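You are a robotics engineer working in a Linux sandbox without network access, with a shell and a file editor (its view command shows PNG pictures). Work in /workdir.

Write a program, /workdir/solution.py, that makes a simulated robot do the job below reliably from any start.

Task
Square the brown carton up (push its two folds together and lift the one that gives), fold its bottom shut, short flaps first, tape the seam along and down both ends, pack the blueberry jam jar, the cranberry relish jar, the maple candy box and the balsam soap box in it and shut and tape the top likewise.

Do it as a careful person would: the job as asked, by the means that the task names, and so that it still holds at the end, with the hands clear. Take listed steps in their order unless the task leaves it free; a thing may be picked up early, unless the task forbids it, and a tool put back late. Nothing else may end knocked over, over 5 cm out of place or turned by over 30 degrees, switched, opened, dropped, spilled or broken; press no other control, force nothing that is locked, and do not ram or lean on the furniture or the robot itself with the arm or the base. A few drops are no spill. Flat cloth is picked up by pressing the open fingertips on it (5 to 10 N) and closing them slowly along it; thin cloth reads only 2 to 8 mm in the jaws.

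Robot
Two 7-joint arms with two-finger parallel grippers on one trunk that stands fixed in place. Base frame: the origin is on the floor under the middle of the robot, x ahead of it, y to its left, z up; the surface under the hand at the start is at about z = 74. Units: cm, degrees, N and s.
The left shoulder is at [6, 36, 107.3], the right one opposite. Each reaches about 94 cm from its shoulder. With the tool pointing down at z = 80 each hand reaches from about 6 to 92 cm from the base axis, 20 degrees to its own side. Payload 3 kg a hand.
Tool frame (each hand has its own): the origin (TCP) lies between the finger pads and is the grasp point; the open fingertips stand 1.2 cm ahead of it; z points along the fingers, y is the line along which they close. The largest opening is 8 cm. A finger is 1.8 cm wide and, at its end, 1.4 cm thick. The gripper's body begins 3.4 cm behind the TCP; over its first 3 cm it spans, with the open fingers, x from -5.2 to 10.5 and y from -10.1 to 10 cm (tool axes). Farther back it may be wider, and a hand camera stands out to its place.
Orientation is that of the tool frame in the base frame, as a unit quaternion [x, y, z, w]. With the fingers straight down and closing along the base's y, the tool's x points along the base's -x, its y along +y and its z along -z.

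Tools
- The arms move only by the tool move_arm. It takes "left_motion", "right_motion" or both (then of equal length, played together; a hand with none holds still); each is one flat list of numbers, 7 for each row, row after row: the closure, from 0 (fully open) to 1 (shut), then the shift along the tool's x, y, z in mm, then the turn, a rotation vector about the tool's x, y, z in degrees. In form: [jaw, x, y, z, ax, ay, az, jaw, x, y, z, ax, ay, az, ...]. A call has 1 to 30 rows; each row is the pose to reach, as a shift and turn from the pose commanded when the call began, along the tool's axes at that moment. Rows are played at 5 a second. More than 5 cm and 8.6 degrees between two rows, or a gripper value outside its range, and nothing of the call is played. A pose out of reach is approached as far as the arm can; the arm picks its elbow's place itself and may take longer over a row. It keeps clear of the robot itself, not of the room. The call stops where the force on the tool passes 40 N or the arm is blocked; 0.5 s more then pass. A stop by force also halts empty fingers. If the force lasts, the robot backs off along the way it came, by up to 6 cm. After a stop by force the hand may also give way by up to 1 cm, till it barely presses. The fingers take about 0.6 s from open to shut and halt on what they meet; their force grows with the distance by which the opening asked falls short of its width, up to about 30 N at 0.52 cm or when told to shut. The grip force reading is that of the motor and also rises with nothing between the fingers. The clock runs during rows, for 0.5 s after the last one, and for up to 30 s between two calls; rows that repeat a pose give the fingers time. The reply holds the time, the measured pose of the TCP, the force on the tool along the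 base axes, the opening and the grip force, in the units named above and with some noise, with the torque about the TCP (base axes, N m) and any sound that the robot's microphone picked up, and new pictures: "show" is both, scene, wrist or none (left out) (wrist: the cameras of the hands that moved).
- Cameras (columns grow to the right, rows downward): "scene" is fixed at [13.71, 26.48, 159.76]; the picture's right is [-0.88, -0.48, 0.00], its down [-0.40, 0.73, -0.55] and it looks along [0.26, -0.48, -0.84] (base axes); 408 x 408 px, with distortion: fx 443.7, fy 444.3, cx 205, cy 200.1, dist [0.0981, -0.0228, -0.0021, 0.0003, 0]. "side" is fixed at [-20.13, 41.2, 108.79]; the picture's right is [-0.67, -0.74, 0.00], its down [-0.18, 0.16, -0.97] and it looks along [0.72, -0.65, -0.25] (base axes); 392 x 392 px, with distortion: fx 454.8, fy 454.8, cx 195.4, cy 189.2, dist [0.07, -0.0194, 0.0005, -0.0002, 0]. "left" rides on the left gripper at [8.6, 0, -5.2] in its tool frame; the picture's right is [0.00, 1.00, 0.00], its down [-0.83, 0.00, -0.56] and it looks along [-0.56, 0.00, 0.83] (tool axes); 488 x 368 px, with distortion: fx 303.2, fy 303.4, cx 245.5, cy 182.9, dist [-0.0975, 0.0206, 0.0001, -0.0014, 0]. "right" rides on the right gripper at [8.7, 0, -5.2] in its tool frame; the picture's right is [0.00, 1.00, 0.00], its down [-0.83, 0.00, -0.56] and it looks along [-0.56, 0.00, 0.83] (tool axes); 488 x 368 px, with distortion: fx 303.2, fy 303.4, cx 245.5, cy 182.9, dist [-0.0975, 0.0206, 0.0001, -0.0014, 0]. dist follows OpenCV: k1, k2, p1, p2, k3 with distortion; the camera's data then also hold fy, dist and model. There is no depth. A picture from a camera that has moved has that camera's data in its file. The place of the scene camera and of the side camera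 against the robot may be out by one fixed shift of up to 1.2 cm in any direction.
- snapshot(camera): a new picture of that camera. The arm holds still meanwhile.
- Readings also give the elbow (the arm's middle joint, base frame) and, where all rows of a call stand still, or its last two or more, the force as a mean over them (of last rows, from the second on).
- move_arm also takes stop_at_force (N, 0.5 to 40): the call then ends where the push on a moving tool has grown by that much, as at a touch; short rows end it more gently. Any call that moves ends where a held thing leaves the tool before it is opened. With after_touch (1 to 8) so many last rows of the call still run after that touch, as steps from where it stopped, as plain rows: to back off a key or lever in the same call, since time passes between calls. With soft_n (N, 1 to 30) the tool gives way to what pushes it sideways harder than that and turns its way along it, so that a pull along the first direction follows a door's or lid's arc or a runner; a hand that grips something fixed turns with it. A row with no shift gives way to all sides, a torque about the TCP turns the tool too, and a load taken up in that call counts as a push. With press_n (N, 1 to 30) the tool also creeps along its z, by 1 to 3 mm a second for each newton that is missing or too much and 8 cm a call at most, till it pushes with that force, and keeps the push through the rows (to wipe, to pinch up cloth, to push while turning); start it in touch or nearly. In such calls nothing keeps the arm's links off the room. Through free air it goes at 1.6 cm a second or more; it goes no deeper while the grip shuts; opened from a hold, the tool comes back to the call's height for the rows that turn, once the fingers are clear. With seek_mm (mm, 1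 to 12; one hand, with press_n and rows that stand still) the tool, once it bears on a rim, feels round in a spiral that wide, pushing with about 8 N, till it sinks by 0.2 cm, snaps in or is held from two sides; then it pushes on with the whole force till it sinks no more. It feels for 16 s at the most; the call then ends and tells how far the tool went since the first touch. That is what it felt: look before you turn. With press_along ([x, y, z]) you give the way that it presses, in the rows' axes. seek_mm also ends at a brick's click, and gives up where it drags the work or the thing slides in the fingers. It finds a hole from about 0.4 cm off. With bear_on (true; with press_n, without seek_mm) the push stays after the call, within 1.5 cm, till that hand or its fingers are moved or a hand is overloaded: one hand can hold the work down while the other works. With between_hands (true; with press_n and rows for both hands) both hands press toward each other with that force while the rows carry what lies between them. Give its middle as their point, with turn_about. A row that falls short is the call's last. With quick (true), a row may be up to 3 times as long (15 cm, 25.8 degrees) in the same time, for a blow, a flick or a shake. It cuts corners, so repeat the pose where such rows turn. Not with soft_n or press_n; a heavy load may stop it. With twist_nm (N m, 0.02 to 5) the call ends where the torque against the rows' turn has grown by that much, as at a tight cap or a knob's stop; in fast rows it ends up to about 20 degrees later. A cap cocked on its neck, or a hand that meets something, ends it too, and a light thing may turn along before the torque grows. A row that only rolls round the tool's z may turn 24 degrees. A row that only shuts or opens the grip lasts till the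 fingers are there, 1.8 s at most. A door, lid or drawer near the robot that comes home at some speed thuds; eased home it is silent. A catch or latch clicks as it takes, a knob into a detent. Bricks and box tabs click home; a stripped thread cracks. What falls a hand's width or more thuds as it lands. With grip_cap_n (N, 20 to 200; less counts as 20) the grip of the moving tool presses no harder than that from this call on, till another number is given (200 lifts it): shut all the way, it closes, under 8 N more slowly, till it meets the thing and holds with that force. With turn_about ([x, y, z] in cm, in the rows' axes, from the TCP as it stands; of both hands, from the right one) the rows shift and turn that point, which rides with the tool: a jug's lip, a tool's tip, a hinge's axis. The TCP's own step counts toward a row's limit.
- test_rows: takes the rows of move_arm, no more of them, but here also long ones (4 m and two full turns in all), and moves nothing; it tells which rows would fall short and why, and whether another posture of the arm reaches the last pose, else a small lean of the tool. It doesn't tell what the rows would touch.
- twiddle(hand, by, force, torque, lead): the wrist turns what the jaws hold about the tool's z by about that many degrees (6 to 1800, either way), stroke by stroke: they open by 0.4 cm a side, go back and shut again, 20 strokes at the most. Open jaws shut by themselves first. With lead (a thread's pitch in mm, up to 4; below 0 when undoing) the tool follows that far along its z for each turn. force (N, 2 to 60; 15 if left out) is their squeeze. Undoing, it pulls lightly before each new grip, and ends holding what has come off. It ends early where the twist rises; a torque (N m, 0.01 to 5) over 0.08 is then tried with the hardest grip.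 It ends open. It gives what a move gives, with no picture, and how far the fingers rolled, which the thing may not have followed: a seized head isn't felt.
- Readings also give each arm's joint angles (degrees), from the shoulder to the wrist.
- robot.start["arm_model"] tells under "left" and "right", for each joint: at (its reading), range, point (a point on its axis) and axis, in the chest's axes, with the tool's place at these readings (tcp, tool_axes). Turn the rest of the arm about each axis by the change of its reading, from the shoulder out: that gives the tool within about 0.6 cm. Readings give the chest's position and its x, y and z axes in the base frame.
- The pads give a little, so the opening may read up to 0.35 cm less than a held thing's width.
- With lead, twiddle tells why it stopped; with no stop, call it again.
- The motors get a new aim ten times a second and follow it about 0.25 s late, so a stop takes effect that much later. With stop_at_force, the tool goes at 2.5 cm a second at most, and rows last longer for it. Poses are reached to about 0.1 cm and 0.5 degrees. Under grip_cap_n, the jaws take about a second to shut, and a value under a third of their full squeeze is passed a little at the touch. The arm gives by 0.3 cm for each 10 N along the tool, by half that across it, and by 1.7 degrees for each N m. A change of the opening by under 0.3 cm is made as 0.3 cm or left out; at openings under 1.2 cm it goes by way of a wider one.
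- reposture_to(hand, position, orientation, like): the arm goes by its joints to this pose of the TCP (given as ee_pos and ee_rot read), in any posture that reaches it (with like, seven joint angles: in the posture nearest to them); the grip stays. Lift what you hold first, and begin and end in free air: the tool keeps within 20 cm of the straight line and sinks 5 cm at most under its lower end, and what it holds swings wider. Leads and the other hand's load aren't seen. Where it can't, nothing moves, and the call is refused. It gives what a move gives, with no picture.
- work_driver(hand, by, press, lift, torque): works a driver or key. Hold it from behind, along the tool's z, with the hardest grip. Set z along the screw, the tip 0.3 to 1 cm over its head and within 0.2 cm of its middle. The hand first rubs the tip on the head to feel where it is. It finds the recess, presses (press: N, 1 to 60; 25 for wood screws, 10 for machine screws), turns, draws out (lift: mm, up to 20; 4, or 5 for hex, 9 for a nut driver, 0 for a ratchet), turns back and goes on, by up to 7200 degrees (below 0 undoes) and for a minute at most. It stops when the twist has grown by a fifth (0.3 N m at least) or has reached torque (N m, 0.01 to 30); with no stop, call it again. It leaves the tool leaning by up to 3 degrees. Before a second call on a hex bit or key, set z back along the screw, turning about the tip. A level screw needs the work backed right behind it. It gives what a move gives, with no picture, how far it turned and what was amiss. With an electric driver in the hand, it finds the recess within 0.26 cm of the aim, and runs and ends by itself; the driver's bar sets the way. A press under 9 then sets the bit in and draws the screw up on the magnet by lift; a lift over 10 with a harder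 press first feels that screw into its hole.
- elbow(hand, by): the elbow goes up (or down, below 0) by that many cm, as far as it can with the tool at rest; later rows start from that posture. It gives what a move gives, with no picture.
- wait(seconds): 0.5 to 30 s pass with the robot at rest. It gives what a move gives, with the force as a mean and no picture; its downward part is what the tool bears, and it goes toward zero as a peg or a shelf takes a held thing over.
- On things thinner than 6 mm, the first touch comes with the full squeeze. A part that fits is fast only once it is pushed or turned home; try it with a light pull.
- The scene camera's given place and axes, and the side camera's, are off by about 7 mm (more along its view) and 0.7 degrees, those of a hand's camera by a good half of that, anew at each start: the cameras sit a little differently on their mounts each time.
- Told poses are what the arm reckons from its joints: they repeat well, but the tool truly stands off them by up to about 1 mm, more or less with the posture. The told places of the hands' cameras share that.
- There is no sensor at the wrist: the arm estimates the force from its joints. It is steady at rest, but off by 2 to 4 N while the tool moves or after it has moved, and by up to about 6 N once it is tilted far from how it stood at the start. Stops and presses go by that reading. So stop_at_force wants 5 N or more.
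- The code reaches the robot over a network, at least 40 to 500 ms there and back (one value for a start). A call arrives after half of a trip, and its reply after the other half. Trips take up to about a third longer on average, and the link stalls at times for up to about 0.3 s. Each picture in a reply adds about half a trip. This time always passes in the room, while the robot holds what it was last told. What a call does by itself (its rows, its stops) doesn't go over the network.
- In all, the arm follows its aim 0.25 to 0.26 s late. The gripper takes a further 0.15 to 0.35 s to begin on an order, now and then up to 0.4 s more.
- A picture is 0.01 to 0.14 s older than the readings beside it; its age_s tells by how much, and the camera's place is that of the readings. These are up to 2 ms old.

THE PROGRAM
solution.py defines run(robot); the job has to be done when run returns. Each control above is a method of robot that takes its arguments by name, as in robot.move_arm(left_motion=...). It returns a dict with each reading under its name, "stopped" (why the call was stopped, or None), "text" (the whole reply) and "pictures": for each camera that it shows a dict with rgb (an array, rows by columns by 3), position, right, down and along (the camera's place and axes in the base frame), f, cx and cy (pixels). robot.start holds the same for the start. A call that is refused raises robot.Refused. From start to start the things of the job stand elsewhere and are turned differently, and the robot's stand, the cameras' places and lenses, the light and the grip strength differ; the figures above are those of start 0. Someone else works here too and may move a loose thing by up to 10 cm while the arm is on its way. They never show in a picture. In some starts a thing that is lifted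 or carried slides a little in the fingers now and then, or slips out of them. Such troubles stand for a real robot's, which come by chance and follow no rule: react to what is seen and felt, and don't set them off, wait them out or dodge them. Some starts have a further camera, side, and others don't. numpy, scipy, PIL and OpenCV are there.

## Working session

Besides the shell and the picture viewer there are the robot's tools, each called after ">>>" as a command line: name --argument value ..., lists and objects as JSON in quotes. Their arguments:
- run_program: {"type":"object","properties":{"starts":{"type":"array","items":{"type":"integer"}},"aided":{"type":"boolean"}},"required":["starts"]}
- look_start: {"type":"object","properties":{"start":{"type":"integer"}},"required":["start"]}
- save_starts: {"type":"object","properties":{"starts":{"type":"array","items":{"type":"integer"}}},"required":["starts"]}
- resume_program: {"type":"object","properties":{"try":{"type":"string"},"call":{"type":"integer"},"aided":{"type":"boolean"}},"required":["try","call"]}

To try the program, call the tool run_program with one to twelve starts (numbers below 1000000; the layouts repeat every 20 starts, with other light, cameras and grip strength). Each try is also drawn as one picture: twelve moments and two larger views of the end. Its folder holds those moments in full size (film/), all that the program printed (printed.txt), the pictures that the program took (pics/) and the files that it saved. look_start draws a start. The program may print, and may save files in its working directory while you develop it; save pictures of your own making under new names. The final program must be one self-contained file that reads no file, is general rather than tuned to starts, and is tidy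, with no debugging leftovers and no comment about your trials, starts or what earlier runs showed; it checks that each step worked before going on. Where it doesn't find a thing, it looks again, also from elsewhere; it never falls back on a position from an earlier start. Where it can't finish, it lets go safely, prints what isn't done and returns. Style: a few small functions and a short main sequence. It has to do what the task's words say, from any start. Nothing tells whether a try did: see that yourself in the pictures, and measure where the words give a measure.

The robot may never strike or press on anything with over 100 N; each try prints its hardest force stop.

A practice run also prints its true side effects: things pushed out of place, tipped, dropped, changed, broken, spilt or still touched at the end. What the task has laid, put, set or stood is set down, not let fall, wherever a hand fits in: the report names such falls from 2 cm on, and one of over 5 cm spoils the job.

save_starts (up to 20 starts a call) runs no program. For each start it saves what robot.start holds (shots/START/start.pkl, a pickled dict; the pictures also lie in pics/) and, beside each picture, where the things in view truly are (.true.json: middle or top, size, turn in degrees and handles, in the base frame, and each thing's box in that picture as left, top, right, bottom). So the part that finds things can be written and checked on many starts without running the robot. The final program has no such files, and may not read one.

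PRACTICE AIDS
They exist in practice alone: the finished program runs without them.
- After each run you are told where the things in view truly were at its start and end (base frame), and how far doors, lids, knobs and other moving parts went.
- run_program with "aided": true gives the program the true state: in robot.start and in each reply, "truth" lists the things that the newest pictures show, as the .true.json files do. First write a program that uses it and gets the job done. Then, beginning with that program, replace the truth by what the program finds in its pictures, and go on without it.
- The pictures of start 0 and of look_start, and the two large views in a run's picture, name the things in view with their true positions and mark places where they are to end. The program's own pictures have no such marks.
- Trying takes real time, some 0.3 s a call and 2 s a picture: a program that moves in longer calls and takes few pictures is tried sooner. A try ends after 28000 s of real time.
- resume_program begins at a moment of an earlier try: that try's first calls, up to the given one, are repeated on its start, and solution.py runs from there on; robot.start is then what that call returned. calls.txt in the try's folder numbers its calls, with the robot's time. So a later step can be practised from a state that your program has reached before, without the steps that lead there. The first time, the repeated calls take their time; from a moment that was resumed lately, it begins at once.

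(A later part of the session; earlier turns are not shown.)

View /workdir/tmp/a.png

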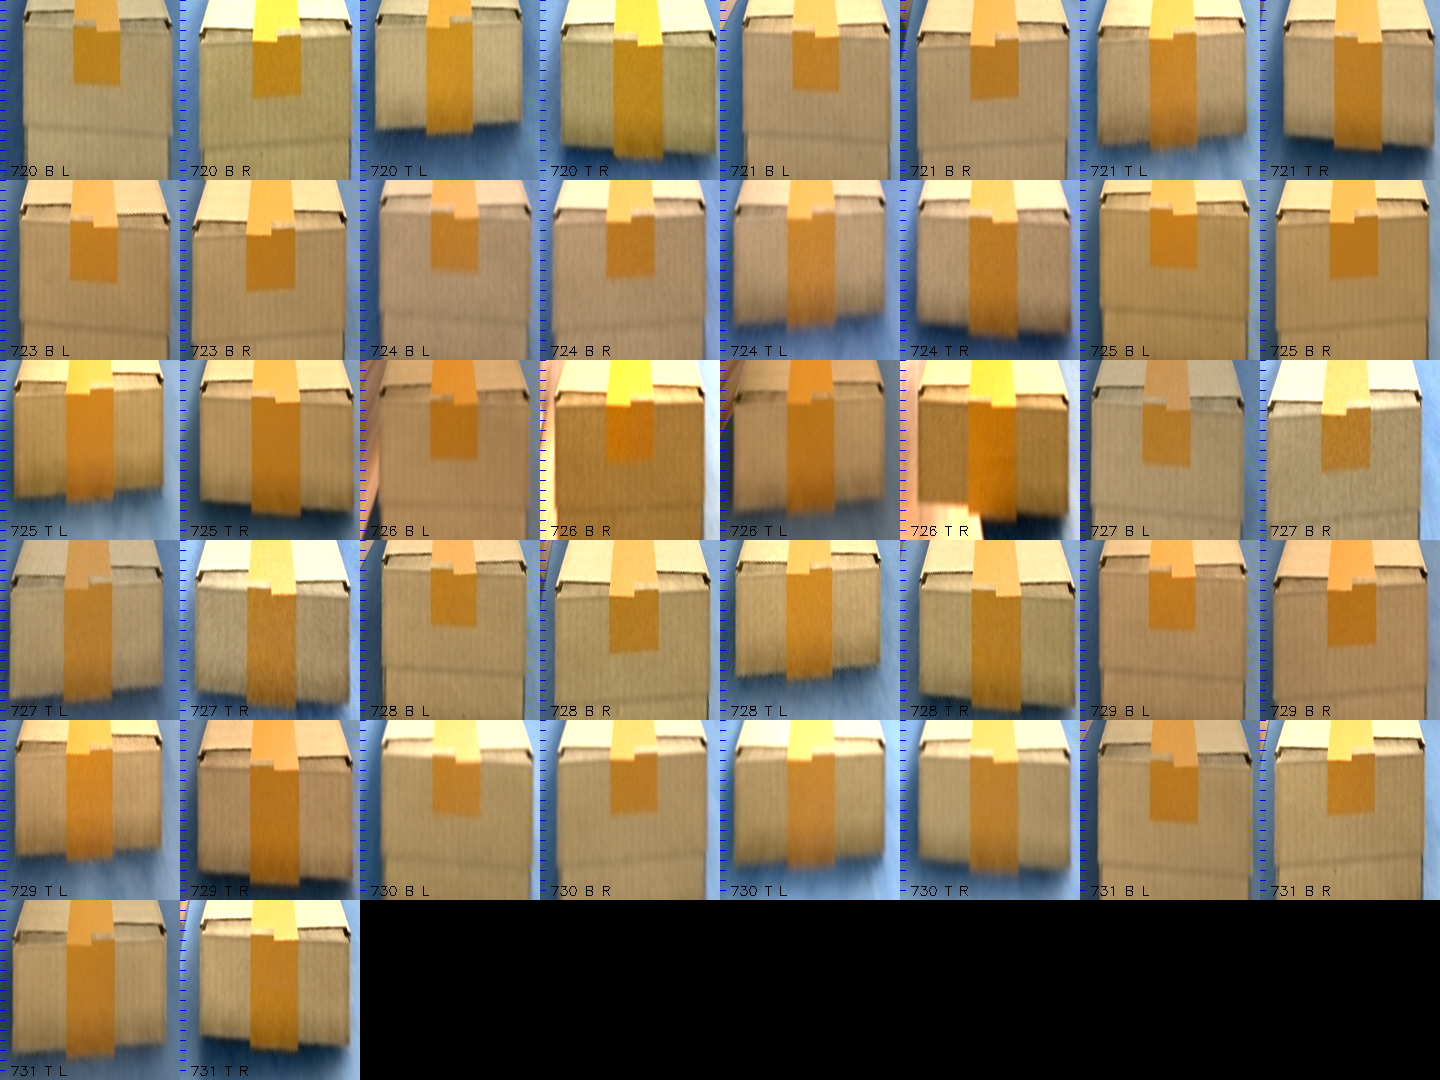

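>>> run_program --starts '[732,733,734,735,736,737,738,739,740,741,742,743]'

```text
start 732: the program ran to its end; ended at 843 s after 352 calls; force stops 0; side effects: none; picture: runs/110_start732/film.png
truly, at the start (base frame, cm): brown carton middle [48.3, -18.5, 74.2], turned -91.0 degrees; blueberry jam jar middle [58.9, 3.1, 76.8], turned -84.0 degrees; brown carton inside top [43.4, -18.5, 81.8], turned -91.0 degrees; cranberry relish jar middle [53.5, 14.2, 76.8], turned -173.0 degrees; maple candy box middle [38.9, -0.7, 75.5], turned -167.0 degrees; balsam soap box middle [41.1, 15.6, 75.5], turned -128.0 degrees; brown carton back wall middle [48.2, -33.5, 75.1], turned to 178.0 degrees (shut 90.0, open 0.0); brown carton back bottom flap middle [38.8, -33.4, 75.1], turned to 0.0 degrees (shut 90.0, open 0.0); brown carton right bottom flap middle [39.1, -36.9, 74.4], turned to -0.0 degrees (shut 90.0, open 0.0); brown carton right wall middle [48.1, -37.0, 74.4], turned to 2.0 degrees (shut 90.0, open 0.0); brown carton front bottom flap middle [39.0, -18.4, 74.2], turned to 0.0 degrees (shut 90.0, open 0.0); brown carton left bottom flap middle [39.4, -14.9, 74.8], turned to 0.0 degrees (shut 90.0, open 0.0); brown carton left wall middle [48.4, -15.0, 74.8], turned to 2.0 degrees (shut 90.0, open 0.0); brown carton back top flap middle [57.6, -33.6, 75.1], turned to 0.0 degrees (shut 90.0, open 0.0); brown carton right top flap middle [57.1, -37.1, 74.4], turned to -0.0 degrees (shut 90.0, open 0.0); brown carton front top flap middle [57.7, -18.6, 74.2], turned to 0.0 degrees (shut 90.0, open 0.0)
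truly, at the end (base frame, cm): brown carton middle [49.5, -27.5, 79.7], turned -112.0 degrees; blueberry jam jar middle [39.0, -23.1, 77.1], turned 25.0 degrees; brown carton inside top [42.4, -24.7, 74.8], turned -112.0 degrees; cranberry relish jar middle [45.8, -26.0, 77.1], turned 108.0 degrees; maple candy box middle [38.0, -30.3, 76.2], turned 163.0 degrees; balsam soap box middle [43.2, -17.5, 76.2], turned -30.0 degrees; red tape gun middle [50.9, -62.2, 76.9], turned 25.0 degrees; brown carton right top flap middle [39.9, -31.3, 84.8], turned to 91.5 degrees (shut 90.0, open 0.0); brown carton right wall middle [38.3, -34.8, 79.7], turned to 92.2 degrees (shut 90.0, open 0.0); brown carton front top flap middle [46.0, -26.1, 85.3], turned to 90.3 degrees (shut 90.0, open 0.0); brown carton back top flap middle [39.1, -22.7, 85.3], turned to 90.5 degrees (shut 90.0, open 0.0); brown carton right bottom flap middle [39.9, -31.3, 74.5], turned to 89.7 degrees (shut 90.0, open 0.0)
truly, parts that move: brown carton back wall turns from 90 (shut) to 0 (open) degrees: 178 at the start, 45 to 178 on the way, 87.8 at the end; brown carton back bottom flap turns from 90 (shut) to 0 (open) degrees: 0 at the start, 0 to 90.5 on the way, 90 at the end; brown carton right bottom flap turns from 90 (shut) to 0 (open) degrees: -0 at the start, -0.6 to 151.8 on the way, 89.7 at the end; brown carton right wall turns from 90 (shut) to 0 (open) degrees: 2 at the start, 2 to 135 on the way, 92.2 at the end; brown carton front bottom flap turns from 90 (shut) to 0 (open) degrees: 0 at the start, 0 to 90.4 on the way, 90 at the end; brown carton left bottom flap turns from 90 (shut) to 0 (open) degrees: 0 at the start, -0.4 to 157.8 on the way, 89.7 at the end; brown carton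 left wall turns from 90 (shut) to 0 (open) degrees: 2 at the start, 2 to 135 on the way, 92.2 at the end; brown carton back top flap turns from 90 (shut) to 0 (open) degrees: 0 at the start, -162.5 to 90.5 on the way, 90.5 at the end
The carton is packed and taped at its bottom and top.

start 733: the program ran to its end; ended at 1096 s after 432 calls; force stops 0; side effects: none; picture: runs/110_start733/film.png
truly, at the start (base frame, cm): brown carton middle [41.9, -29.7, 74.2], turned -62.0 degrees; blueberry jam jar middle [59.5, -5.7, 76.8], turned -173.0 degrees; brown carton inside top [37.5, -32.1, 81.8], turned -62.0 degrees; cranberry relish jar middle [56.8, 9.3, 76.8], turned -96.0 degrees; maple candy box middle [38.3, -6.8, 75.5], turned 148.0 degrees; balsam soap box middle [43.2, 3.9, 75.5], turned -96.0 degrees; brown carton back wall middle [49.0, -42.9, 75.1], turned to 178.0 degrees (shut 90.0, open 0.0); brown carton back top flap middle [57.2, -38.5, 75.1], turned to 0.0 degrees (shut 90.0, open 0.0); brown carton back bottom flap middle [40.7, -47.4, 75.1], turned to 0.0 degrees (shut 90.0, open 0.0); brown carton right bottom flap middle [42.7, -50.3, 74.4], turned to -0.0 degrees (shut 90.0, open 0.0); red tape gun middle [46.7, -63.8, 76.9], turned 19.0 degrees; brown carton front top flap middle [50.1, -25.3, 74.2], turned to 0.0 degrees (shut 90.0, open 0.0); brown carton left wall middle [40.2, -26.6, 74.8], turned to 2.0 degrees (shut 90.0, open 0.0); brown carton front bottom flap middle [33.6, -34.2, 74.2], turned to 0.0 degrees (shut 90.0, open 0.0); brown carton left top flap middle [48.1, -22.4, 74.8], turned to 0.0 degrees (shut 90.0, open 0.0); brown carton left bottom flap middle [32.3, -30.9, 74.8], turned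 to 0.0 degrees (shut 90.0, open 0.0)
truly, at the end (base frame, cm): brown carton middle [48.7, -27.2, 79.7], turned -108.0 degrees; blueberry jam jar middle [38.4, -23.6, 77.1], turned -62.0 degrees; brown carton inside top [41.4, -24.8, 74.8], turned -108.0 degrees; cranberry relish jar middle [44.9, -25.9, 77.1], turned -170.0 degrees; maple candy box middle [37.1, -30.5, 76.2], turned 166.0 degrees; balsam soap box middle [41.9, -17.5, 76.2], turned -24.0 degrees; red tape gun middle [47.3, -64.0, 76.9], turned 19.0 degrees; brown carton right top flap middle [39.4, -31.5, 84.7], turned to 92.9 degrees (shut 90.0, open 0.0); brown carton right wall middle [38.0, -35.1, 79.7], turned to 92.2 degrees (shut 90.0, open 0.0); brown carton front top flap middle [45.1, -26.0, 85.3], turned to 90.4 degrees (shut 90.0, open 0.0); brown carton back top flap middle [37.9, -23.0, 85.3], turned to 90.5 degrees (shut 90.0, open 0.0); brown carton right bottom flap middle [39.4, -31.5, 74.5], turned to 89.7 degrees (shut 90.0, open 0.0)
truly, parts that move: brown carton back wall turns from 90 (shut) to 0 (open) degrees: 178 at the start, 45 to 178 on the way, 87.8 at the end; brown carton back top flap turns from 90 (shut) to 0 (open) degrees: 0 at the start, -163.3 to 90.5 on the way, 90.5 at the end; brown carton back bottom flap turns from 90 (shut) to 0 (open) degrees: 0 at the start, 0 to 90.5 on the way, 90 at the end; brown carton right bottom flap turns from 90 (shut) to 0 (open) degrees: -0 at the start, -0.3 to 152.8 on the way, 89.7 at the end; brown carton front top flap turns from 90 (shut) to 0 (open) degrees: 0 at the start, -157.5 to 90.5 on the way, 90.4 at the end; brown carton left wall turns from 90 (shut) to 0 (open) degrees: 2 at the start, 2 to 135 on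 the way, 92.2 at the end; brown carton front bottom flap turns from 90 (shut) to 0 (open) degrees: 0 at the start, 0 to 90.4 on the way, 90 at the end; brown carton left top flap turns from 90 (shut) to 0 (open) degrees: 0 at the start, -160.7 to 156.9 on the way, 94 at the end
the tape gun slipped; it is taken up again
The carton is packed and taped at its bottom and top.

start 734: the program ran to its end; ended at 932 s after 354 calls; force stops 0; side effects: none; picture: runs/110_start734/film.png
truly, at the start (base frame, cm): brown carton middle [47.6, -17.7, 74.2], turned -94.0 degrees; blueberry jam jar middle [63.4, 6.1, 76.8], turned 159.0 degrees; brown carton inside top [42.7, -17.3, 81.8], turned -94.0 degrees; cranberry relish jar middle [64.2, 14.7, 76.8], turned -90.0 degrees; maple candy box middle [42.0, 3.3, 75.5], turned -137.0 degrees; balsam soap box middle [45.0, 17.2, 75.5], turned -153.0 degrees; brown carton back top flap middle [55.8, -33.3, 75.1], turned to 0.0 degrees (shut 90.0, open 0.0); brown carton right top flap middle [55.1, -36.8, 74.4], turned to -0.0 degrees (shut 90.0, open 0.0); brown carton back wall middle [46.5, -32.6, 75.1], turned to 178.0 degrees (shut 90.0, open 0.0); red tape gun middle [53.2, -55.3, 76.9], turned 25.0 degrees; brown carton back bottom flap middle [37.1, -31.9, 75.1], turned to 0.0 degrees (shut 90.0, open 0.0); brown carton front top flap middle [57.0, -18.4, 74.2], turned to 0.0 degrees (shut 90.0, open 0.0); brown carton left top flap middle [56.8, -14.8, 74.8], turned to 0.0 degrees (shut 90.0, open 0.0); brown carton left wall middle [47.9, -14.2, 74.8], turned to 2.0 degrees (shut 90.0, open 0.0); brown carton front bottom flap middle [38.2, -16.9, 74.2], turned to 0.0 degrees (shut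 90.0, open 0.0); carton leaflet middle [85.3, -21.7, 87.3], turned -101.0 degrees
truly, at the end (base frame, cm): brown carton middle [49.1, -26.9, 79.7], turned -111.0 degrees; blueberry jam jar middle [38.4, -22.8, 77.1], turned -64.0 degrees; brown carton inside top [41.9, -24.2, 74.8], turned -111.0 degrees; cranberry relish jar middle [45.1, -25.3, 77.1], turned -171.0 degrees; maple candy box middle [37.3, -29.8, 76.2], turned 165.0 degrees; balsam soap box middle [42.7, -17.2, 76.2], turned -27.0 degrees; red tape gun middle [53.9, -55.3, 76.9], turned 25.0 degrees; brown carton right top flap middle [39.5, -30.9, 84.7], turned to 93.5 degrees (shut 90.0, open 0.0); brown carton right wall middle [38.0, -34.4, 79.7], turned to 92.2 degrees (shut 90.0, open 0.0); brown carton front top flap middle [45.5, -25.6, 85.3], turned to 90.4 degrees (shut 90.0, open 0.0); brown carton back top flap middle [38.5, -22.3, 85.3], turned to 90.4 degrees (shut 90.0, open 0.0)
truly, parts that move: brown carton back top flap turns from 90 (shut) to 0 (open) degrees: 0 at the start, -162 to 90.5 on the way, 90.4 at the end; brown carton right top flap turns from 90 (shut) to 0 (open) degrees: -0 at the start, -162.9 to 157.3 on the way, 93.5 at the end; brown carton back wall turns from 90 (shut) to 0 (open) degrees: 178 at the start, 45 to 178 on the way, 87.8 at the end; brown carton back bottom flap turns from 90 (shut) to 0 (open) degrees: 0 at the start, 0 to 90.4 on the way, 90 at the end; brown carton front top flap turns from 90 (shut) to 0 (open) degrees: 0 at the start, -160.2 to 90.5 on the way, 90.4 at the end; brown carton left top flap turns from 90 (shut) to 0 (open) degrees: 0 at the start, -160.6 to 155.7 on the way, 93.4 at the end; brown carton left wall turns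 from 90 (shut) to 0 (open) degrees: 2 at the start, 2 to 135 on the way, 92.2 at the end; brown carton front bottom flap turns from 90 (shut) to 0 (open) degrees: 0 at the start, 0 to 90.5 on the way, 90 at the end
the maple candy box slipped; it is taken up again
The carton is packed and taped at its bottom and top.

start 735: the program ran to its end; ended at 887 s after 368 calls; force stops 0; side effects: none; picture: runs/110_start735/film.png
truly, at the start (base frame, cm): blueberry jam jar middle [56.4, 11.4, 76.8], turned -106.0 degrees; brown carton inside top [43.6, -16.7, 81.8], turned -69.0 degrees; cranberry relish jar middle [52.5, 21.4, 76.8], turned 79.0 degrees; maple candy box middle [42.3, 9.9, 75.5], turned -136.0 degrees; balsam soap box middle [40.4, 23.8, 75.5], turned 1.0 degrees; brown carton back wall middle [53.6, -28.9, 75.1], turned to 178.0 degrees (shut 90.0, open 0.0); brown carton back top flap middle [62.4, -25.5, 75.1], turned to 0.0 degrees (shut 90.0, open 0.0); brown carton right wall middle [54.9, -32.2, 74.4], turned to 2.0 degrees (shut 90.0, open 0.0); brown carton right top flap middle [63.3, -29.0, 74.4], turned to -0.0 degrees (shut 90.0, open 0.0); brown carton front top flap middle [57.0, -11.5, 74.2], turned to 0.0 degrees (shut 90.0, open 0.0); brown carton left wall middle [47.0, -11.6, 74.8], turned to 2.0 degrees (shut 90.0, open 0.0); brown carton left top flap middle [55.4, -8.4, 74.8], turned to 0.0 degrees (shut 90.0, open 0.0); brown carton back bottom flap middle [44.9, -32.3, 75.1], turned to 0.0 degrees (shut 90.0, open 0.0); carton leaflet middle [80.1, -12.5, 87.3], turned -78.0 degrees; brown carton right bottom flap middle [46.5, -35.4, 74.4], turned to -0.0 degrees (shut 90.0, open 0.0); brown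 carton front bottom flap middle [39.5, -18.3, 74.2], turned to 0.0 degrees (shut 90.0, open 0.0)
truly, at the end (base frame, cm): brown carton middle [49.8, -26.3, 79.7], turned -110.0 degrees; blueberry jam jar middle [39.2, -22.1, 77.1], turned -2.0 degrees; brown carton inside top [42.6, -23.6, 74.8], turned -110.0 degrees; cranberry relish jar middle [45.9, -24.7, 77.1], turned -5.0 degrees; maple candy box middle [38.5, -29.3, 76.2], turned -15.0 degrees; balsam soap box middle [43.1, -16.3, 76.2], turned -27.0 degrees; red tape gun middle [46.4, -50.4, 76.9], turned 13.0 degrees; brown carton right top flap middle [40.3, -30.3, 84.9], turned to 90.8 degrees (shut 90.0, open 0.0); brown carton right wall middle [38.8, -33.8, 79.7], turned to 92.2 degrees (shut 90.0, open 0.0); brown carton front top flap middle [46.2, -24.9, 85.3], turned to 90.3 degrees (shut 90.0, open 0.0); brown carton back top flap middle [39.2, -21.7, 85.3], turned to 90.4 degrees (shut 90.0, open 0.0); brown carton right bottom flap middle [40.3, -30.3, 74.5], turned to 89.7 degrees (shut 90.0, open 0.0)
truly, parts that move: brown carton back wall turns from 90 (shut) to 0 (open) degrees: 178 at the start, 45 to 178 on the way, 87.8 at the end; brown carton back top flap turns from 90 (shut) to 0 (open) degrees: 0 at the start, -162.6 to 90.4 on the way, 90.4 at the end; brown carton right wall turns from 90 (shut) to 0 (open) degrees: 2 at the start, 2 to 135 on the way, 92.2 at the end; brown carton right top flap turns from 90 (shut) to 0 (open) degrees: -0 at the start, -162 to 154.2 on the way, 90.8 at the end; brown carton front top flap turns from 90 (shut) to 0 (open) degrees: 0 at the start, -159.9 to 90.4 on the way, 90.3 at the end; brown carton left wall turns from 90 (shut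) to 0 (open) degrees: 2 at the start, 2 to 135 on the way, 92.2 at the end; brown carton left top flap turns from 90 (shut) to 0 (open) degrees: 0 at the start, -158.5 to 154.4 on the way, 92.3 at the end; brown carton back bottom flap turns from 90 (shut) to 0 (open) degrees: 0 at the start, 0 to 90.4 on the way, 90 at the end
The carton is packed and taped at its bottom and top.

start 736: the program ran to its end; ended at 1048 s after 393 calls; force stops 0; side effects: none; picture: runs/110_start736/film.png
truly, at the start (base frame, cm): brown carton middle [44.4, -17.5, 74.2], turned -93.0 degrees; blueberry jam jar middle [59.0, -2.4, 76.8], turned 32.0 degrees; brown carton inside top [39.5, -17.2, 81.8], turned -93.0 degrees; cranberry relish jar middle [56.4, 17.1, 76.8], turned -167.0 degrees; maple candy box middle [44.2, 0.7, 75.5], turned -15.0 degrees; balsam soap box middle [47.0, 11.8, 75.5], turned -48.0 degrees; brown carton back top flap middle [53.0, -32.9, 75.1], turned to 0.0 degrees (shut 90.0, open 0.0); brown carton right top flap middle [52.4, -36.4, 74.4], turned to -0.0 degrees (shut 90.0, open 0.0); brown carton back wall middle [43.6, -32.4, 75.1], turned to 178.0 degrees (shut 90.0, open 0.0); brown carton right wall middle [43.4, -36.0, 74.4], turned to 2.0 degrees (shut 90.0, open 0.0); brown carton front top flap middle [53.8, -18.0, 74.2], turned to 0.0 degrees (shut 90.0, open 0.0); brown carton left top flap middle [53.6, -14.4, 74.8], turned to 0.0 degrees (shut 90.0, open 0.0); carton leaflet middle [82.0, -26.5, 87.3], turned -90.0 degrees; brown carton back bottom flap middle [34.2, -31.9, 75.1], turned to 0.0 degrees (shut 90.0, open 0.0); brown carton left wall middle [44.6, -14.0, 74.8], turned to 2.0 degrees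 (shut 90.0, open 0.0); brown carton right bottom flap middle [34.5, -35.5, 74.4], turned to -0.0 degrees (shut 90.0, open 0.0)
truly, at the end (base frame, cm): brown carton middle [49.2, -27.3, 79.7], turned -111.0 degrees; blueberry jam jar middle [38.9, -23.3, 77.1], turned 126.0 degrees; brown carton inside top [42.1, -24.6, 74.8], turned -111.0 degrees; cranberry relish jar middle [45.4, -25.8, 77.1], turned 111.0 degrees; maple candy box middle [37.8, -30.4, 76.2], turned 165.0 degrees; balsam soap box middle [43.3, -17.6, 76.2], turned -27.0 degrees; red tape gun middle [55.0, -59.0, 76.9], turned 10.0 degrees; brown carton right top flap middle [39.7, -31.2, 84.7], turned to 93.9 degrees (shut 90.0, open 0.0); brown carton right wall middle [38.1, -34.7, 79.7], turned to 92.2 degrees (shut 90.0, open 0.0); brown carton front top flap middle [45.7, -26.0, 85.3], turned to 90.3 degrees (shut 90.0, open 0.0); brown carton back top flap middle [38.7, -22.6, 85.3], turned to 90.4 degrees (shut 90.0, open 0.0)
truly, parts that move: brown carton back top flap turns from 90 (shut) to 0 (open) degrees: 0 at the start, -164.1 to 90.4 on the way, 90.4 at the end; brown carton right top flap turns from 90 (shut) to 0 (open) degrees: -0 at the start, -161.5 to 157.2 on the way, 93.9 at the end; brown carton back wall turns from 90 (shut) to 0 (open) degrees: 178 at the start, 45 to 178 on the way, 87.8 at the end; brown carton right wall turns from 90 (shut) to 0 (open) degrees: 2 at the start, 2 to 135 on the way, 92.2 at the end; brown carton front top flap turns from 90 (shut) to 0 (open) degrees: 0 at the start, -155.8 to 90.4 on the way, 90.3 at the end; brown carton left top flap turns from 90 (shut) to 0 (open) degrees: 0 at the start, -159.4 to 152.4 on the way,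 91.2 at the end; brown carton back bottom flap turns from 90 (shut) to 0 (open) degrees: 0 at the start, 0 to 90.4 on the way, 90 at the end; brown carton left wall turns from 90 (shut) to 0 (open) degrees: 2 at the start, 2 to 135 on the way, 92.2 at the end
The carton is packed and taped at its bottom and top.

start 737: the program ran to its end; ended at 1010 s after 386 calls; force stops 0; side effects: none; picture: runs/110_start737/film.png
truly, at the start (base frame, cm): brown carton middle [51.0, -10.3, 74.2], turned -104.0 degrees; blueberry jam jar middle [52.6, 10.0, 76.8], turned -164.0 degrees; brown carton inside top [46.1, -9.2, 81.8], turned -104.0 degrees; cranberry relish jar middle [59.3, 26.6, 76.8], turned -134.0 degrees; maple candy box middle [40.5, 9.3, 75.5], turned -102.0 degrees; balsam soap box middle [44.3, 22.0, 75.5], turned 72.0 degrees; brown carton back wall middle [47.4, -24.9, 75.1], turned to 178.0 degrees (shut 90.0, open 0.0); brown carton back top flap middle [56.6, -27.1, 75.1], turned to 0.0 degrees (shut 90.0, open 0.0); brown carton right wall middle [46.6, -28.3, 74.4], turned to 2.0 degrees (shut 90.0, open 0.0); brown carton left wall middle [51.8, -6.9, 74.8], turned to 2.0 degrees (shut 90.0, open 0.0); brown carton front top flap middle [60.1, -12.5, 74.2], turned to 0.0 degrees (shut 90.0, open 0.0); brown carton back bottom flap middle [38.3, -22.7, 75.1], turned to 0.0 degrees (shut 90.0, open 0.0); brown carton right top flap middle [55.4, -30.4, 74.4], turned to -0.0 degrees (shut 90.0, open 0.0); brown carton left top flap middle [60.5, -9.0, 74.8], turned to 0.0 degrees (shut 90.0, open 0.0); brown carton front bottom flap middle [41.8, -8.1, 74.2], turned to 0.0 degrees (shut 90.0, open 0.0); brown carton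 right bottom flap middle [37.9, -26.2, 74.4], turned to -0.0 degrees (shut 90.0, open 0.0)
truly, at the end (base frame, cm): brown carton middle [49.1, -27.0, 79.7], turned -111.0 degrees; blueberry jam jar middle [38.1, -23.1, 77.1], turned -65.0 degrees; brown carton inside top [41.9, -24.3, 74.8], turned -111.0 degrees; cranberry relish jar middle [45.1, -25.2, 77.1], turned 133.0 degrees; maple candy box middle [37.5, -29.9, 76.2], turned -16.0 degrees; balsam soap box middle [42.7, -17.3, 76.2], turned 152.0 degrees; red tape gun middle [49.6, -49.6, 76.9], turned 17.0 degrees; brown carton right top flap middle [39.5, -30.9, 84.8], turned to 92.0 degrees (shut 90.0, open 0.0); brown carton right wall middle [38.0, -34.4, 79.7], turned to 92.2 degrees (shut 90.0, open 0.0); brown carton front top flap middle [45.5, -25.6, 85.3], turned to 90.3 degrees (shut 90.0, open 0.0); brown carton back top flap middle [38.6, -22.3, 85.3], turned to 90.4 degrees (shut 90.0, open 0.0); brown carton right bottom flap middle [39.5, -30.9, 74.5], turned to 89.7 degrees (shut 90.0, open 0.0)
truly, parts that move: brown carton back wall turns from 90 (shut) to 0 (open) degrees: 178 at the start, 45 to 178 on the way, 87.8 at the end; brown carton back top flap turns from 90 (shut) to 0 (open) degrees: 0 at the start, -160.9 to 90.4 on the way, 90.4 at the end; brown carton right wall turns from 90 (shut) to 0 (open) degrees: 2 at the start, 2 to 135 on the way, 92.2 at the end; brown carton left wall turns from 90 (shut) to 0 (open) degrees: 2 at the start, 2 to 135 on the way, 92.2 at the end; brown carton front top flap turns from 90 (shut) to 0 (open) degrees: 0 at the start, -156 to 90.4 on the way, 90.3 at the end; brown carton back bottom flap turns from 90 (shut) to 0 (open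) degrees: 0 at the start, 0 to 90.5 on the way, 90 at the end; brown carton right top flap turns from 90 (shut) to 0 (open) degrees: -0 at the start, -162.1 to 155.3 on the way, 92 at the end; brown carton left top flap turns from 90 (shut) to 0 (open) degrees: 0 at the start, -159.6 to 150.7 on the way, 91.2 at the end
The carton is packed and taped at its bottom and top.

start 738: the program ran to its end; ended at 903 s after 368 calls; force stops 0; side effects: none; picture: runs/110_start738/film.png
truly, at the start (base frame, cm): blueberry jam jar middle [47.3, 7.7, 76.8], turned 122.0 degrees; brown carton inside top [38.0, -14.0, 81.8], turned -90.0 degrees; cranberry relish jar middle [54.3, 16.1, 76.8], turned 85.0 degrees; maple candy box middle [31.4, 5.7, 75.5], turned -172.0 degrees; balsam soap box middle [31.8, 14.7, 75.5], turned 115.0 degrees; brown carton back top flap middle [52.4, -29.0, 75.1], turned to 0.0 degrees (shut 90.0, open 0.0); carton leaflet middle [77.0, -21.5, 87.3], turned -90.0 degrees; brown carton right top flap middle [52.0, -32.5, 74.4], turned to -0.0 degrees (shut 90.0, open 0.0); brown carton back wall middle [43.0, -29.0, 75.1], turned to 178.0 degrees (shut 90.0, open 0.0); brown carton right wall middle [43.0, -32.5, 74.4], turned to 2.0 degrees (shut 90.0, open 0.0); red tape gun middle [44.5, -54.5, 76.9], turned 10.0 degrees; brown carton front top flap middle [52.4, -14.0, 74.2], turned to 0.0 degrees (shut 90.0, open 0.0); brown carton left top flap middle [52.0, -10.5, 74.8], turned to 0.0 degrees (shut 90.0, open 0.0); brown carton right bottom flap middle [34.0, -32.5, 74.4], turned to -0.0 degrees (shut 90.0, open 0.0); brown carton back bottom flap middle [33.6, -29.0, 75.1], turned to 0.0 degrees (shut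 90.0, open 0.0); brown carton left wall middle [43.0, -10.5, 74.8], turned to 2.0 degrees (shut 90.0, open 0.0)
truly, at the end (base frame, cm): brown carton middle [49.1, -27.1, 79.7], turned -113.0 degrees; blueberry jam jar middle [38.8, -22.6, 77.1], turned -131.0 degrees; brown carton inside top [42.0, -24.1, 74.8], turned -113.0 degrees; cranberry relish jar middle [45.0, -25.1, 77.1], turned 4.0 degrees; maple candy box middle [37.4, -29.7, 76.2], turned -18.0 degrees; balsam soap box middle [43.2, -17.1, 76.2], turned 152.0 degrees; red tape gun middle [45.3, -54.4, 76.9], turned 8.0 degrees; brown carton right top flap middle [39.4, -30.7, 84.8], turned to 92.5 degrees (shut 90.0, open 0.0); brown carton right wall middle [37.8, -34.2, 79.7], turned to 92.2 degrees (shut 90.0, open 0.0); brown carton front top flap middle [45.6, -25.6, 85.3], turned to 90.3 degrees (shut 90.0, open 0.0); brown carton back top flap middle [38.7, -22.1, 85.3], turned to 90.5 degrees (shut 90.0, open 0.0); brown carton right bottom flap middle [39.4, -30.7, 74.5], turned to 89.7 degrees (shut 90.0, open 0.0)
truly, parts that move: brown carton back top flap turns from 90 (shut) to 0 (open) degrees: 0 at the start, -164.2 to 90.5 on the way, 90.5 at the end; brown carton right top flap turns from 90 (shut) to 0 (open) degrees: -0 at the start, -159.3 to 155.1 on the way, 92.5 at the end; brown carton back wall turns from 90 (shut) to 0 (open) degrees: 178 at the start, 45 to 178 on the way, 87.8 at the end; brown carton right wall turns from 90 (shut) to 0 (open) degrees: 2 at the start, 2 to 135 on the way, 92.2 at the end; brown carton front top flap turns from 90 (shut) to 0 (open) degrees: 0 at the start, -162.6 to 90.4 on the way, 90.3 at the end; brown carton left top flap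 turns from 90 (shut) to 0 (open) degrees: 0 at the start, -158.3 to 157.3 on the way, 95.4 at the end; brown carton right bottom flap turns from 90 (shut) to 0 (open) degrees: -0 at the start, -0 to 158 on the way, 89.7 at the end; brown carton back bottom flap turns from 90 (shut) to 0 (open) degrees: 0 at the start, 0 to 90.4 on the way, 90 at the end
The carton is packed and taped at its bottom and top.

start 739: the program ran to its end; ended at 1101 s after 457 calls; force stops 0; side effects: none; picture: runs/110_start739/film.png
truly, at the start (base frame, cm): brown carton middle [54.5, -25.4, 74.2], turned -100.0 degrees; blueberry jam jar middle [60.2, -6.7, 76.8], turned 143.0 degrees; brown carton inside top [49.6, -24.6, 81.8], turned -100.0 degrees; cranberry relish jar middle [58.0, 5.2, 76.8], turned 168.0 degrees; maple candy box middle [42.6, -2.1, 75.5], turned 170.0 degrees; balsam soap box middle [43.2, 7.8, 75.5], turned -155.0 degrees; brown carton back bottom flap middle [42.7, -38.6, 75.1], turned to 0.0 degrees (shut 90.0, open 0.0); brown carton right bottom flap middle [42.4, -42.1, 74.4], turned to -0.0 degrees (shut 90.0, open 0.0); brown carton back wall middle [51.9, -40.2, 75.1], turned to 178.0 degrees (shut 90.0, open 0.0); brown carton front bottom flap middle [45.3, -23.8, 74.2], turned to 0.0 degrees (shut 90.0, open 0.0); brown carton right wall middle [51.3, -43.7, 74.4], turned to 2.0 degrees (shut 90.0, open 0.0); brown carton left bottom flap middle [46.3, -20.4, 74.8], turned to 0.0 degrees (shut 90.0, open 0.0); brown carton left wall middle [55.1, -22.0, 74.8], turned to 2.0 degrees (shut 90.0, open 0.0); brown carton back top flap middle [61.1, -41.8, 75.1], turned to 0.0 degrees (shut 90.0, open 0.0); brown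 carton right top flap middle [60.1, -45.2, 74.4], turned to -0.0 degrees (shut 90.0, open 0.0); brown carton front top flap middle [63.7, -27.1, 74.2], turned to 0.0 degrees (shut 90.0, open 0.0)
truly, at the end (base frame, cm): brown carton middle [48.9, -27.5, 79.7], turned -109.0 degrees; blueberry jam jar middle [38.2, -23.7, 77.1], turned -106.0 degrees; brown carton inside top [41.6, -25.0, 74.8], turned -109.0 degrees; cranberry relish jar middle [44.8, -26.1, 77.1], turned 98.0 degrees; maple candy box middle [37.4, -30.8, 76.2], turned 167.0 degrees; balsam soap box middle [42.4, -17.8, 76.2], turned -26.0 degrees; red tape gun middle [53.0, -60.9, 76.9], turned 1.0 degrees; brown carton right top flap middle [39.5, -31.8, 84.5], turned to 95.6 degrees (shut 90.0, open 0.0); brown carton right wall middle [38.1, -35.3, 79.7], turned to 92.3 degrees (shut 90.0, open 0.0); brown carton front top flap middle [45.3, -26.3, 85.3], turned to 90.4 degrees (shut 90.0, open 0.0); brown carton back top flap middle [38.2, -23.2, 85.3], turned to 90.5 degrees (shut 90.0, open 0.0); brown carton right bottom flap middle [39.5, -31.8, 74.5], turned to 89.7 degrees (shut 90.0, open 0.0)
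truly, parts that move: brown carton back bottom flap turns from 90 (shut) to 0 (open) degrees: 0 at the start, 0 to 90.5 on the way, 90 at the end; brown carton right bottom flap turns from 90 (shut) to 0 (open) degrees: -0 at the start, -0.1 to 155.2 on the way, 89.7 at the end; brown carton back wall turns from 90 (shut) to 0 (open) degrees: 178 at the start, 45 to 178 on the way, 87.7 at the end; brown carton front bottom flap turns from 90 (shut) to 0 (open) degrees: 0 at the start, 0 to 90.5 on the way, 90 at the end; brown carton right wall turns from 90 (shut) to 0 (open) degrees: 2 at the start, 2 to 135 on the way, 92.3 at the end; brown carton left bottom flap turns from 90 (shut) to 0 (open) degrees: 0 at the start, -0.2 to 153.3 on the way, 89.7 at the end; brown carton left wall turns from 90 (shut) to 0 (open) degrees: 2 at the start, 2 to 135 on the way, 92.3 at the end; brown carton back top flap turns from 90 (shut) to 0 (open) degrees: 0 at the start, -162.8 to 90.5 on the way, 90.5 at the end
the tape gun slipped; it is taken up again
The carton is packed and taped at its bottom and top.

start 740: the program ran to its end; ended at 945 s after 377 calls; force stops 0; side effects: none; picture: runs/110_start740/film.png
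truly, at the start (base frame, cm): blueberry jam jar middle [52.2, -3.2, 76.8], turned -174.0 degrees; brown carton inside top [38.0, -19.0, 81.8], turned -90.0 degrees; cranberry relish jar middle [48.5, 9.6, 76.8], turned 71.0 degrees; maple candy box middle [40.1, 0.4, 75.5], turned -177.0 degrees; balsam soap box middle [35.4, 9.4, 75.5], turned -167.0 degrees; brown carton back wall middle [43.0, -34.0, 75.1], turned to 178.0 degrees (shut 90.0, open 0.0); brown carton back top flap middle [52.4, -34.0, 75.1], turned to 0.0 degrees (shut 90.0, open 0.0); brown carton left wall middle [43.0, -15.5, 74.8], turned to 2.0 degrees (shut 90.0, open 0.0); brown carton front top flap middle [52.4, -19.0, 74.2], turned to 0.0 degrees (shut 90.0, open 0.0); brown carton left top flap middle [52.0, -15.5, 74.8], turned to 0.0 degrees (shut 90.0, open 0.0); brown carton right wall middle [43.0, -37.5, 74.4], turned to 2.0 degrees (shut 90.0, open 0.0); brown carton right top flap middle [52.0, -37.5, 74.4], turned to -0.0 degrees (shut 90.0, open 0.0); brown carton back bottom flap middle [33.6, -34.0, 75.1], turned to 0.0 degrees (shut 90.0, open 0.0); brown carton front bottom flap middle [33.6, -19.0, 74.2], turned to 0.0 degrees (shut 90.0, open 0.0); brown carton left bottom flap middle [34.0, -15.5, 74.8], turned to 0.0 degrees (shut 90.0, open 0.0); brown carton right bottom flap middle [34.0, -37.5, 74.4], turned to -0.0 degrees (shut 90.0, open 0.0)
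truly, at the end (base frame, cm): brown carton middle [49.5, -27.2, 79.7], turned -112.0 degrees; blueberry jam jar middle [39.3, -22.8, 77.1], turned -77.0 degrees; brown carton inside top [42.4, -24.3, 74.8], turned -112.0 degrees; cranberry relish jar middle [45.5, -25.4, 77.1], turned -4.0 degrees; maple candy box middle [38.0, -29.7, 76.2], turned 162.0 degrees; balsam soap box middle [44.1, -17.0, 76.2], turned -28.0 degrees; red tape gun middle [44.3, -59.9, 76.9], turned 9.0 degrees; brown carton right top flap middle [39.9, -30.9, 84.8], turned to 91.3 degrees (shut 90.0, open 0.0); brown carton right wall middle [38.3, -34.3, 79.7], turned to 92.2 degrees (shut 90.0, open 0.0); brown carton front top flap middle [46.0, -25.8, 85.3], turned to 90.3 degrees (shut 90.0, open 0.0); brown carton back top flap middle [39.1, -22.3, 85.3], turned to 90.4 degrees (shut 90.0, open 0.0); brown carton right bottom flap middle [39.9, -30.9, 74.5], turned to 89.7 degrees (shut 90.0, open 0.0)
truly, parts that move: brown carton back wall turns from 90 (shut) to 0 (open) degrees: 178 at the start, 45 to 178 on the way, 87.8 at the end; brown carton back top flap turns from 90 (shut) to 0 (open) degrees: 0 at the start, -160.1 to 90.4 on the way, 90.4 at the end; brown carton left wall turns from 90 (shut) to 0 (open) degrees: 2 at the start, 2 to 135 on the way, 92.2 at the end; brown carton front top flap turns from 90 (shut) to 0 (open) degrees: 0 at the start, -160.4 to 90.4 on the way, 90.3 at the end; brown carton left top flap turns from 90 (shut) to 0 (open) degrees: 0 at the start, -158.8 to 156 on the way, 93.9 at the end; brown carton right wall turns from 90 (shut) to 0 (open) degrees: 2 at the start, 2 to 135 on the way, 92.2 at the end; brown carton right top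 flap turns from 90 (shut) to 0 (open) degrees: -0 at the start, -162.7 to 152.8 on the way, 91.3 at the end; brown carton back bottom flap turns from 90 (shut) to 0 (open) degrees: 0 at the start, 0 to 90.5 on the way, 90 at the end
The carton is packed and taped at its bottom and top.

start 741: the program ran to its end; ended at 918 s after 369 calls; force stops 0; side effects: none; picture: runs/110_start741/film.png
truly, at the start (base frame, cm): brown carton middle [42.3, -18.6, 74.2], turned -62.0 degrees; blueberry jam jar middle [59.3, 10.3, 76.8], turned 61.0 degrees; brown carton inside top [38.0, -20.9, 81.8], turned -62.0 degrees; cranberry relish jar middle [57.9, 22.2, 76.8], turned -40.0 degrees; maple candy box middle [43.4, 9.3, 75.5], turned 104.0 degrees; balsam soap box middle [40.8, 21.1, 75.5], turned 179.0 degrees; brown carton back top flap middle [57.7, -27.4, 75.1], turned to 0.0 degrees (shut 90.0, open 0.0); brown carton back wall middle [49.4, -31.8, 75.1], turned to 178.0 degrees (shut 90.0, open 0.0); brown carton front top flap middle [50.6, -14.2, 74.2], turned to 0.0 degrees (shut 90.0, open 0.0); brown carton left top flap middle [48.6, -11.3, 74.8], turned to 0.0 degrees (shut 90.0, open 0.0); brown carton left wall middle [40.7, -15.5, 74.8], turned to 2.0 degrees (shut 90.0, open 0.0); brown carton right top flap middle [59.0, -30.7, 74.4], turned to -0.0 degrees (shut 90.0, open 0.0); brown carton back bottom flap middle [41.1, -36.2, 75.1], turned to 0.0 degrees (shut 90.0, open 0.0); brown carton front bottom flap middle [34.1, -23.0, 74.2], turned to 0.0 degrees (shut 90.0, open 0.0); brown carton left bottom flap middle [32.7, -19.7, 74.8], turned to 0.0 degrees (shut 90.0, open 0.0); brown carton right bottom flap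 middle [43.1, -39.1, 74.4], turned to -0.0 degrees (shut 90.0, open 0.0)
truly, at the end (base frame, cm): brown carton middle [49.8, -26.4, 79.7], turned -112.0 degrees; blueberry jam jar middle [40.0, -22.0, 77.1], turned 165.0 degrees; brown carton inside top [42.6, -23.5, 74.8], turned -112.0 degrees; cranberry relish jar middle [46.2, -24.8, 77.1], turned -127.0 degrees; maple candy box middle [38.4, -29.1, 76.2], turned 163.0 degrees; balsam soap box middle [43.8, -16.3, 76.2], turned 151.0 degrees; red tape gun middle [47.4, -52.2, 76.9], turned 12.0 degrees; brown carton right top flap middle [40.1, -30.1, 84.8], turned to 91.9 degrees (shut 90.0, open 0.0); brown carton right wall middle [38.5, -33.6, 79.7], turned to 92.2 degrees (shut 90.0, open 0.0); brown carton front top flap middle [46.2, -25.0, 85.3], turned to 90.3 degrees (shut 90.0, open 0.0); brown carton back top flap middle [39.3, -21.5, 85.3], turned to 90.5 degrees (shut 90.0, open 0.0); brown carton right bottom flap middle [40.1, -30.1, 74.5], turned to 89.7 degrees (shut 90.0, open 0.0)
truly, parts that move: brown carton back top flap turns from 90 (shut) to 0 (open) degrees: 0 at the start, -163 to 90.5 on the way, 90.5 at the end; brown carton back wall turns from 90 (shut) to 0 (open) degrees: 178 at the start, 45 to 178 on the way, 87.8 at the end; brown carton front top flap turns from 90 (shut) to 0 (open) degrees: 0 at the start, -160 to 90.4 on the way, 90.3 at the end; brown carton left top flap turns from 90 (shut) to 0 (open) degrees: 0 at the start, -160.4 to 157.9 on the way, 95.4 at the end; brown carton left wall turns from 90 (shut) to 0 (open) degrees: 2 at the start, 2 to 135 on the way, 92.2 at the end; brown carton right top flap turns from 90 (shut) to 0 (open) degrees: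 -0 at the start, -162.6 to 155.3 on the way, 91.9 at the end; brown carton back bottom flap turns from 90 (shut) to 0 (open) degrees: 0 at the start, 0 to 90.4 on the way, 90 at the end; brown carton front bottom flap turns from 90 (shut) to 0 (open) degrees: 0 at the start, 0 to 90.5 on the way, 90 at the end
The carton is packed and taped at its bottom and top.

start 742: the program ran to its end; ended at 932 s after 392 calls; force stops 0; side effects: none; picture: runs/110_start742/film.png
truly, at the start (base frame, cm): brown carton middle [39.1, -18.5, 74.2], turned -86.0 degrees; blueberry jam jar middle [52.7, 1.0, 76.8], turned -85.0 degrees; brown carton inside top [34.1, -18.9, 81.8], turned -86.0 degrees; cranberry relish jar middle [53.7, 10.1, 76.8], turned -114.0 degrees; maple candy box middle [37.0, 1.6, 75.5], turned -63.0 degrees; balsam soap box middle [38.6, 13.9, 75.5], turned 29.0 degrees; brown carton back top flap middle [49.6, -32.7, 75.1], turned to 0.0 degrees (shut 90.0, open 0.0); brown carton right top flap middle [49.5, -36.2, 74.4], turned to -0.0 degrees (shut 90.0, open 0.0); red tape gun middle [43.6, -54.6, 76.9], turned 22.0 degrees; carton leaflet middle [74.6, -19.8, 87.3], turned -94.0 degrees; brown carton right wall middle [40.5, -36.9, 74.4], turned to 2.0 degrees (shut 90.0, open 0.0); brown carton back wall middle [40.3, -33.4, 75.1], turned to 178.0 degrees (shut 90.0, open 0.0); brown carton front top flap middle [48.5, -17.7, 74.2], turned to 0.0 degrees (shut 90.0, open 0.0); brown carton right bottom flap middle [31.6, -37.6, 74.4], turned to -0.0 degrees (shut 90.0, open 0.0); brown carton back bottom flap middle [30.9, -34.1, 75.1], turned to 0.0 degrees (shut 90.0, open 0.0); brown carton left top flap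 middle [47.8, -14.3, 74.8], turned to 0.0 degrees (shut 90.0, open 0.0)
truly, at the end (base frame, cm): brown carton middle [49.8, -27.4, 79.7], turned -112.0 degrees; blueberry jam jar middle [39.8, -23.0, 77.1], turned 23.0 degrees; brown carton inside top [42.7, -24.5, 74.8], turned -112.0 degrees; cranberry relish jar middle [45.8, -25.7, 77.1], turned 168.0 degrees; maple candy box middle [38.3, -30.1, 76.2], turned -17.0 degrees; balsam soap box middle [43.9, -17.6, 76.2], turned 152.0 degrees; red tape gun middle [44.1, -54.6, 76.9], turned 22.0 degrees; brown carton right top flap middle [40.2, -31.1, 84.7], turned to 93.5 degrees (shut 90.0, open 0.0); brown carton right wall middle [38.6, -34.6, 79.7], turned to 92.2 degrees (shut 90.0, open 0.0); brown carton front top flap middle [46.3, -25.9, 85.3], turned to 90.4 degrees (shut 90.0, open 0.0); brown carton back top flap middle [39.3, -22.5, 85.3], turned to 90.4 degrees (shut 90.0, open 0.0)
truly, parts that move: brown carton back top flap turns from 90 (shut) to 0 (open) degrees: 0 at the start, -165.4 to 90.4 on the way, 90.4 at the end; brown carton right top flap turns from 90 (shut) to 0 (open) degrees: -0 at the start, -160.4 to 156.1 on the way, 93.5 at the end; brown carton right wall turns from 90 (shut) to 0 (open) degrees: 2 at the start, 2 to 135 on the way, 92.2 at the end; brown carton back wall turns from 90 (shut) to 0 (open) degrees: 178 at the start, 45 to 178 on the way, 87.8 at the end; brown carton front top flap turns from 90 (shut) to 0 (open) degrees: 0 at the start, -161 to 90.4 on the way, 90.4 at the end; brown carton right bottom flap turns from 90 (shut) to 0 (open) degrees: -0 at the start, -0 to 154.7 on the way, 89.7 at the end; brown carton back bottom flap turns from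 90 (shut) to 0 (open) degrees: 0 at the start, 0 to 90.5 on the way, 90 at the end; brown carton left top flap turns from 90 (shut) to 0 (open) degrees: 0 at the start, -159.1 to 155.2 on the way, 93.1 at the end
The carton is packed and taped at its bottom and top.

start 743: the program ran to its end; ended at 138 s after 63 calls; force stops 1, the hardest at 42 N; side effects: none; picture: runs/110_start743/film.png
truly, at the start (base frame, cm): brown carton middle [37.0, -19.2, 74.2], turned -93.0 degrees; blueberry jam jar middle [50.2, -1.8, 76.8], turned -100.0 degrees; brown carton inside top [32.0, -19.0, 81.8], turned -93.0 degrees; cranberry relish jar middle [47.2, 15.4, 76.8], turned -37.0 degrees; maple candy box middle [37.0, 0.2, 75.5], turned 63.0 degrees; balsam soap box middle [34.6, 12.6, 75.5], turned -129.0 degrees; brown carton back top flap middle [45.6, -34.7, 75.1], turned to 0.0 degrees (shut 90.0, open 0.0); brown carton front top flap middle [46.3, -19.7, 74.2], turned to 0.0 degrees (shut 90.0, open 0.0); brown carton left top flap middle [46.1, -16.2, 74.8], turned to 0.0 degrees (shut 90.0, open 0.0); brown carton back wall middle [36.2, -34.2, 75.1], turned to 178.0 degrees (shut 90.0, open 0.0); brown carton right top flap middle [45.0, -38.2, 74.4], turned to -0.0 degrees (shut 90.0, open 0.0); brown carton left wall middle [37.1, -15.7, 74.8], turned to 2.0 degrees (shut 90.0, open 0.0); brown carton right wall middle [36.0, -37.7, 74.4], turned to 2.0 degrees (shut 90.0, open 0.0); brown carton back bottom flap middle [26.8, -33.7, 75.1], turned to 0.0 degrees (shut 90.0, open 0.0); brown carton front bottom flap middle [27.6, -18.8, 74.2], turned to 0.0 degrees (shut 90.0, open 0.0); brown carton left bottom flap middle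 [28.2, -15.3, 74.8], turned to 0.0 degrees (shut 90.0, open 0.0)
truly, at the end (base frame, cm): brown carton middle [37.6, -19.2, 74.2], turned -98.0 degrees; blueberry jam jar middle [56.9, 19.0, 76.8], turned -100.0 degrees; brown carton inside top [32.7, -18.6, 81.8], turned -98.0 degrees; cranberry relish jar middle [47.2, 15.4, 76.8], turned -37.0 degrees; maple candy box middle [59.9, 7.0, 75.5], turned 63.0 degrees; balsam soap box middle [34.6, 12.6, 75.5], turned -129.0 degrees; red tape gun middle [42.7, -59.9, 76.9], turned 25.0 degrees; brown carton right top flap middle [44.0, -38.8, 74.4], turned to -0.1 degrees (shut 90.0, open 0.0); brown carton back top flap middle [44.9, -35.4, 75.1], turned to 0.5 degrees (shut 90.0, open 0.0); brown carton right wall middle [35.1, -37.6, 74.4], turned to 2.0 degrees (shut 90.0, open 0.0); brown carton back wall middle [35.6, -34.1, 75.1], turned to 178.0 degrees (shut 90.0, open 0.0); carton leaflet middle [74.0, -33.3, 87.3], turned -82.0 degrees
truly, parts that move: brown carton back top flap turns from 90 (shut) to 0 (open) degrees: 0 at the start, 0 to 0.5 on the way, 0.5 at the end; brown carton front top flap turns from 90 (shut) to 0 (open) degrees: 0 at the start, 0 to 0 on the way, 0 at the end; brown carton left top flap turns from 90 (shut) to 0 (open) degrees: 0 at the start, 0 to 0 on the way, 0 at the end; brown carton back wall turns from 90 (shut) to 0 (open) degrees: 178 at the start, 178 to 178 on the way, 178 at the end; brown carton right top flap turns from 90 (shut) to 0 (open) degrees: -0 at the start, -0.1 to -0 on the way, -0.1 at the end; brown carton left wall turns from 90 (shut) to 0 (open) degrees: 2 at the start, 2 to 2 on the way, 2 at the end; brown carton right wall turns from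 90 (shut) to 0 (open) degrees: 2 at the start, 2 to 2 on the way, 2 at the end; brown carton back bottom flap turns from 90 (shut) to 0 (open) degrees: 0 at the start, 0 to 0 on the way, 0 at the end
Stopped: stopped in row 4 (right hand): the force on the tool passed its limit at 42 N (the readings are from after the stop); the commanded pose is now the measured one. Not done: square the carton up, stand it bottom up, make its corners square, shut and tape its bottom, turn it over, open its top, pack the goods, shut and tape its top, put the tape gun back.
```

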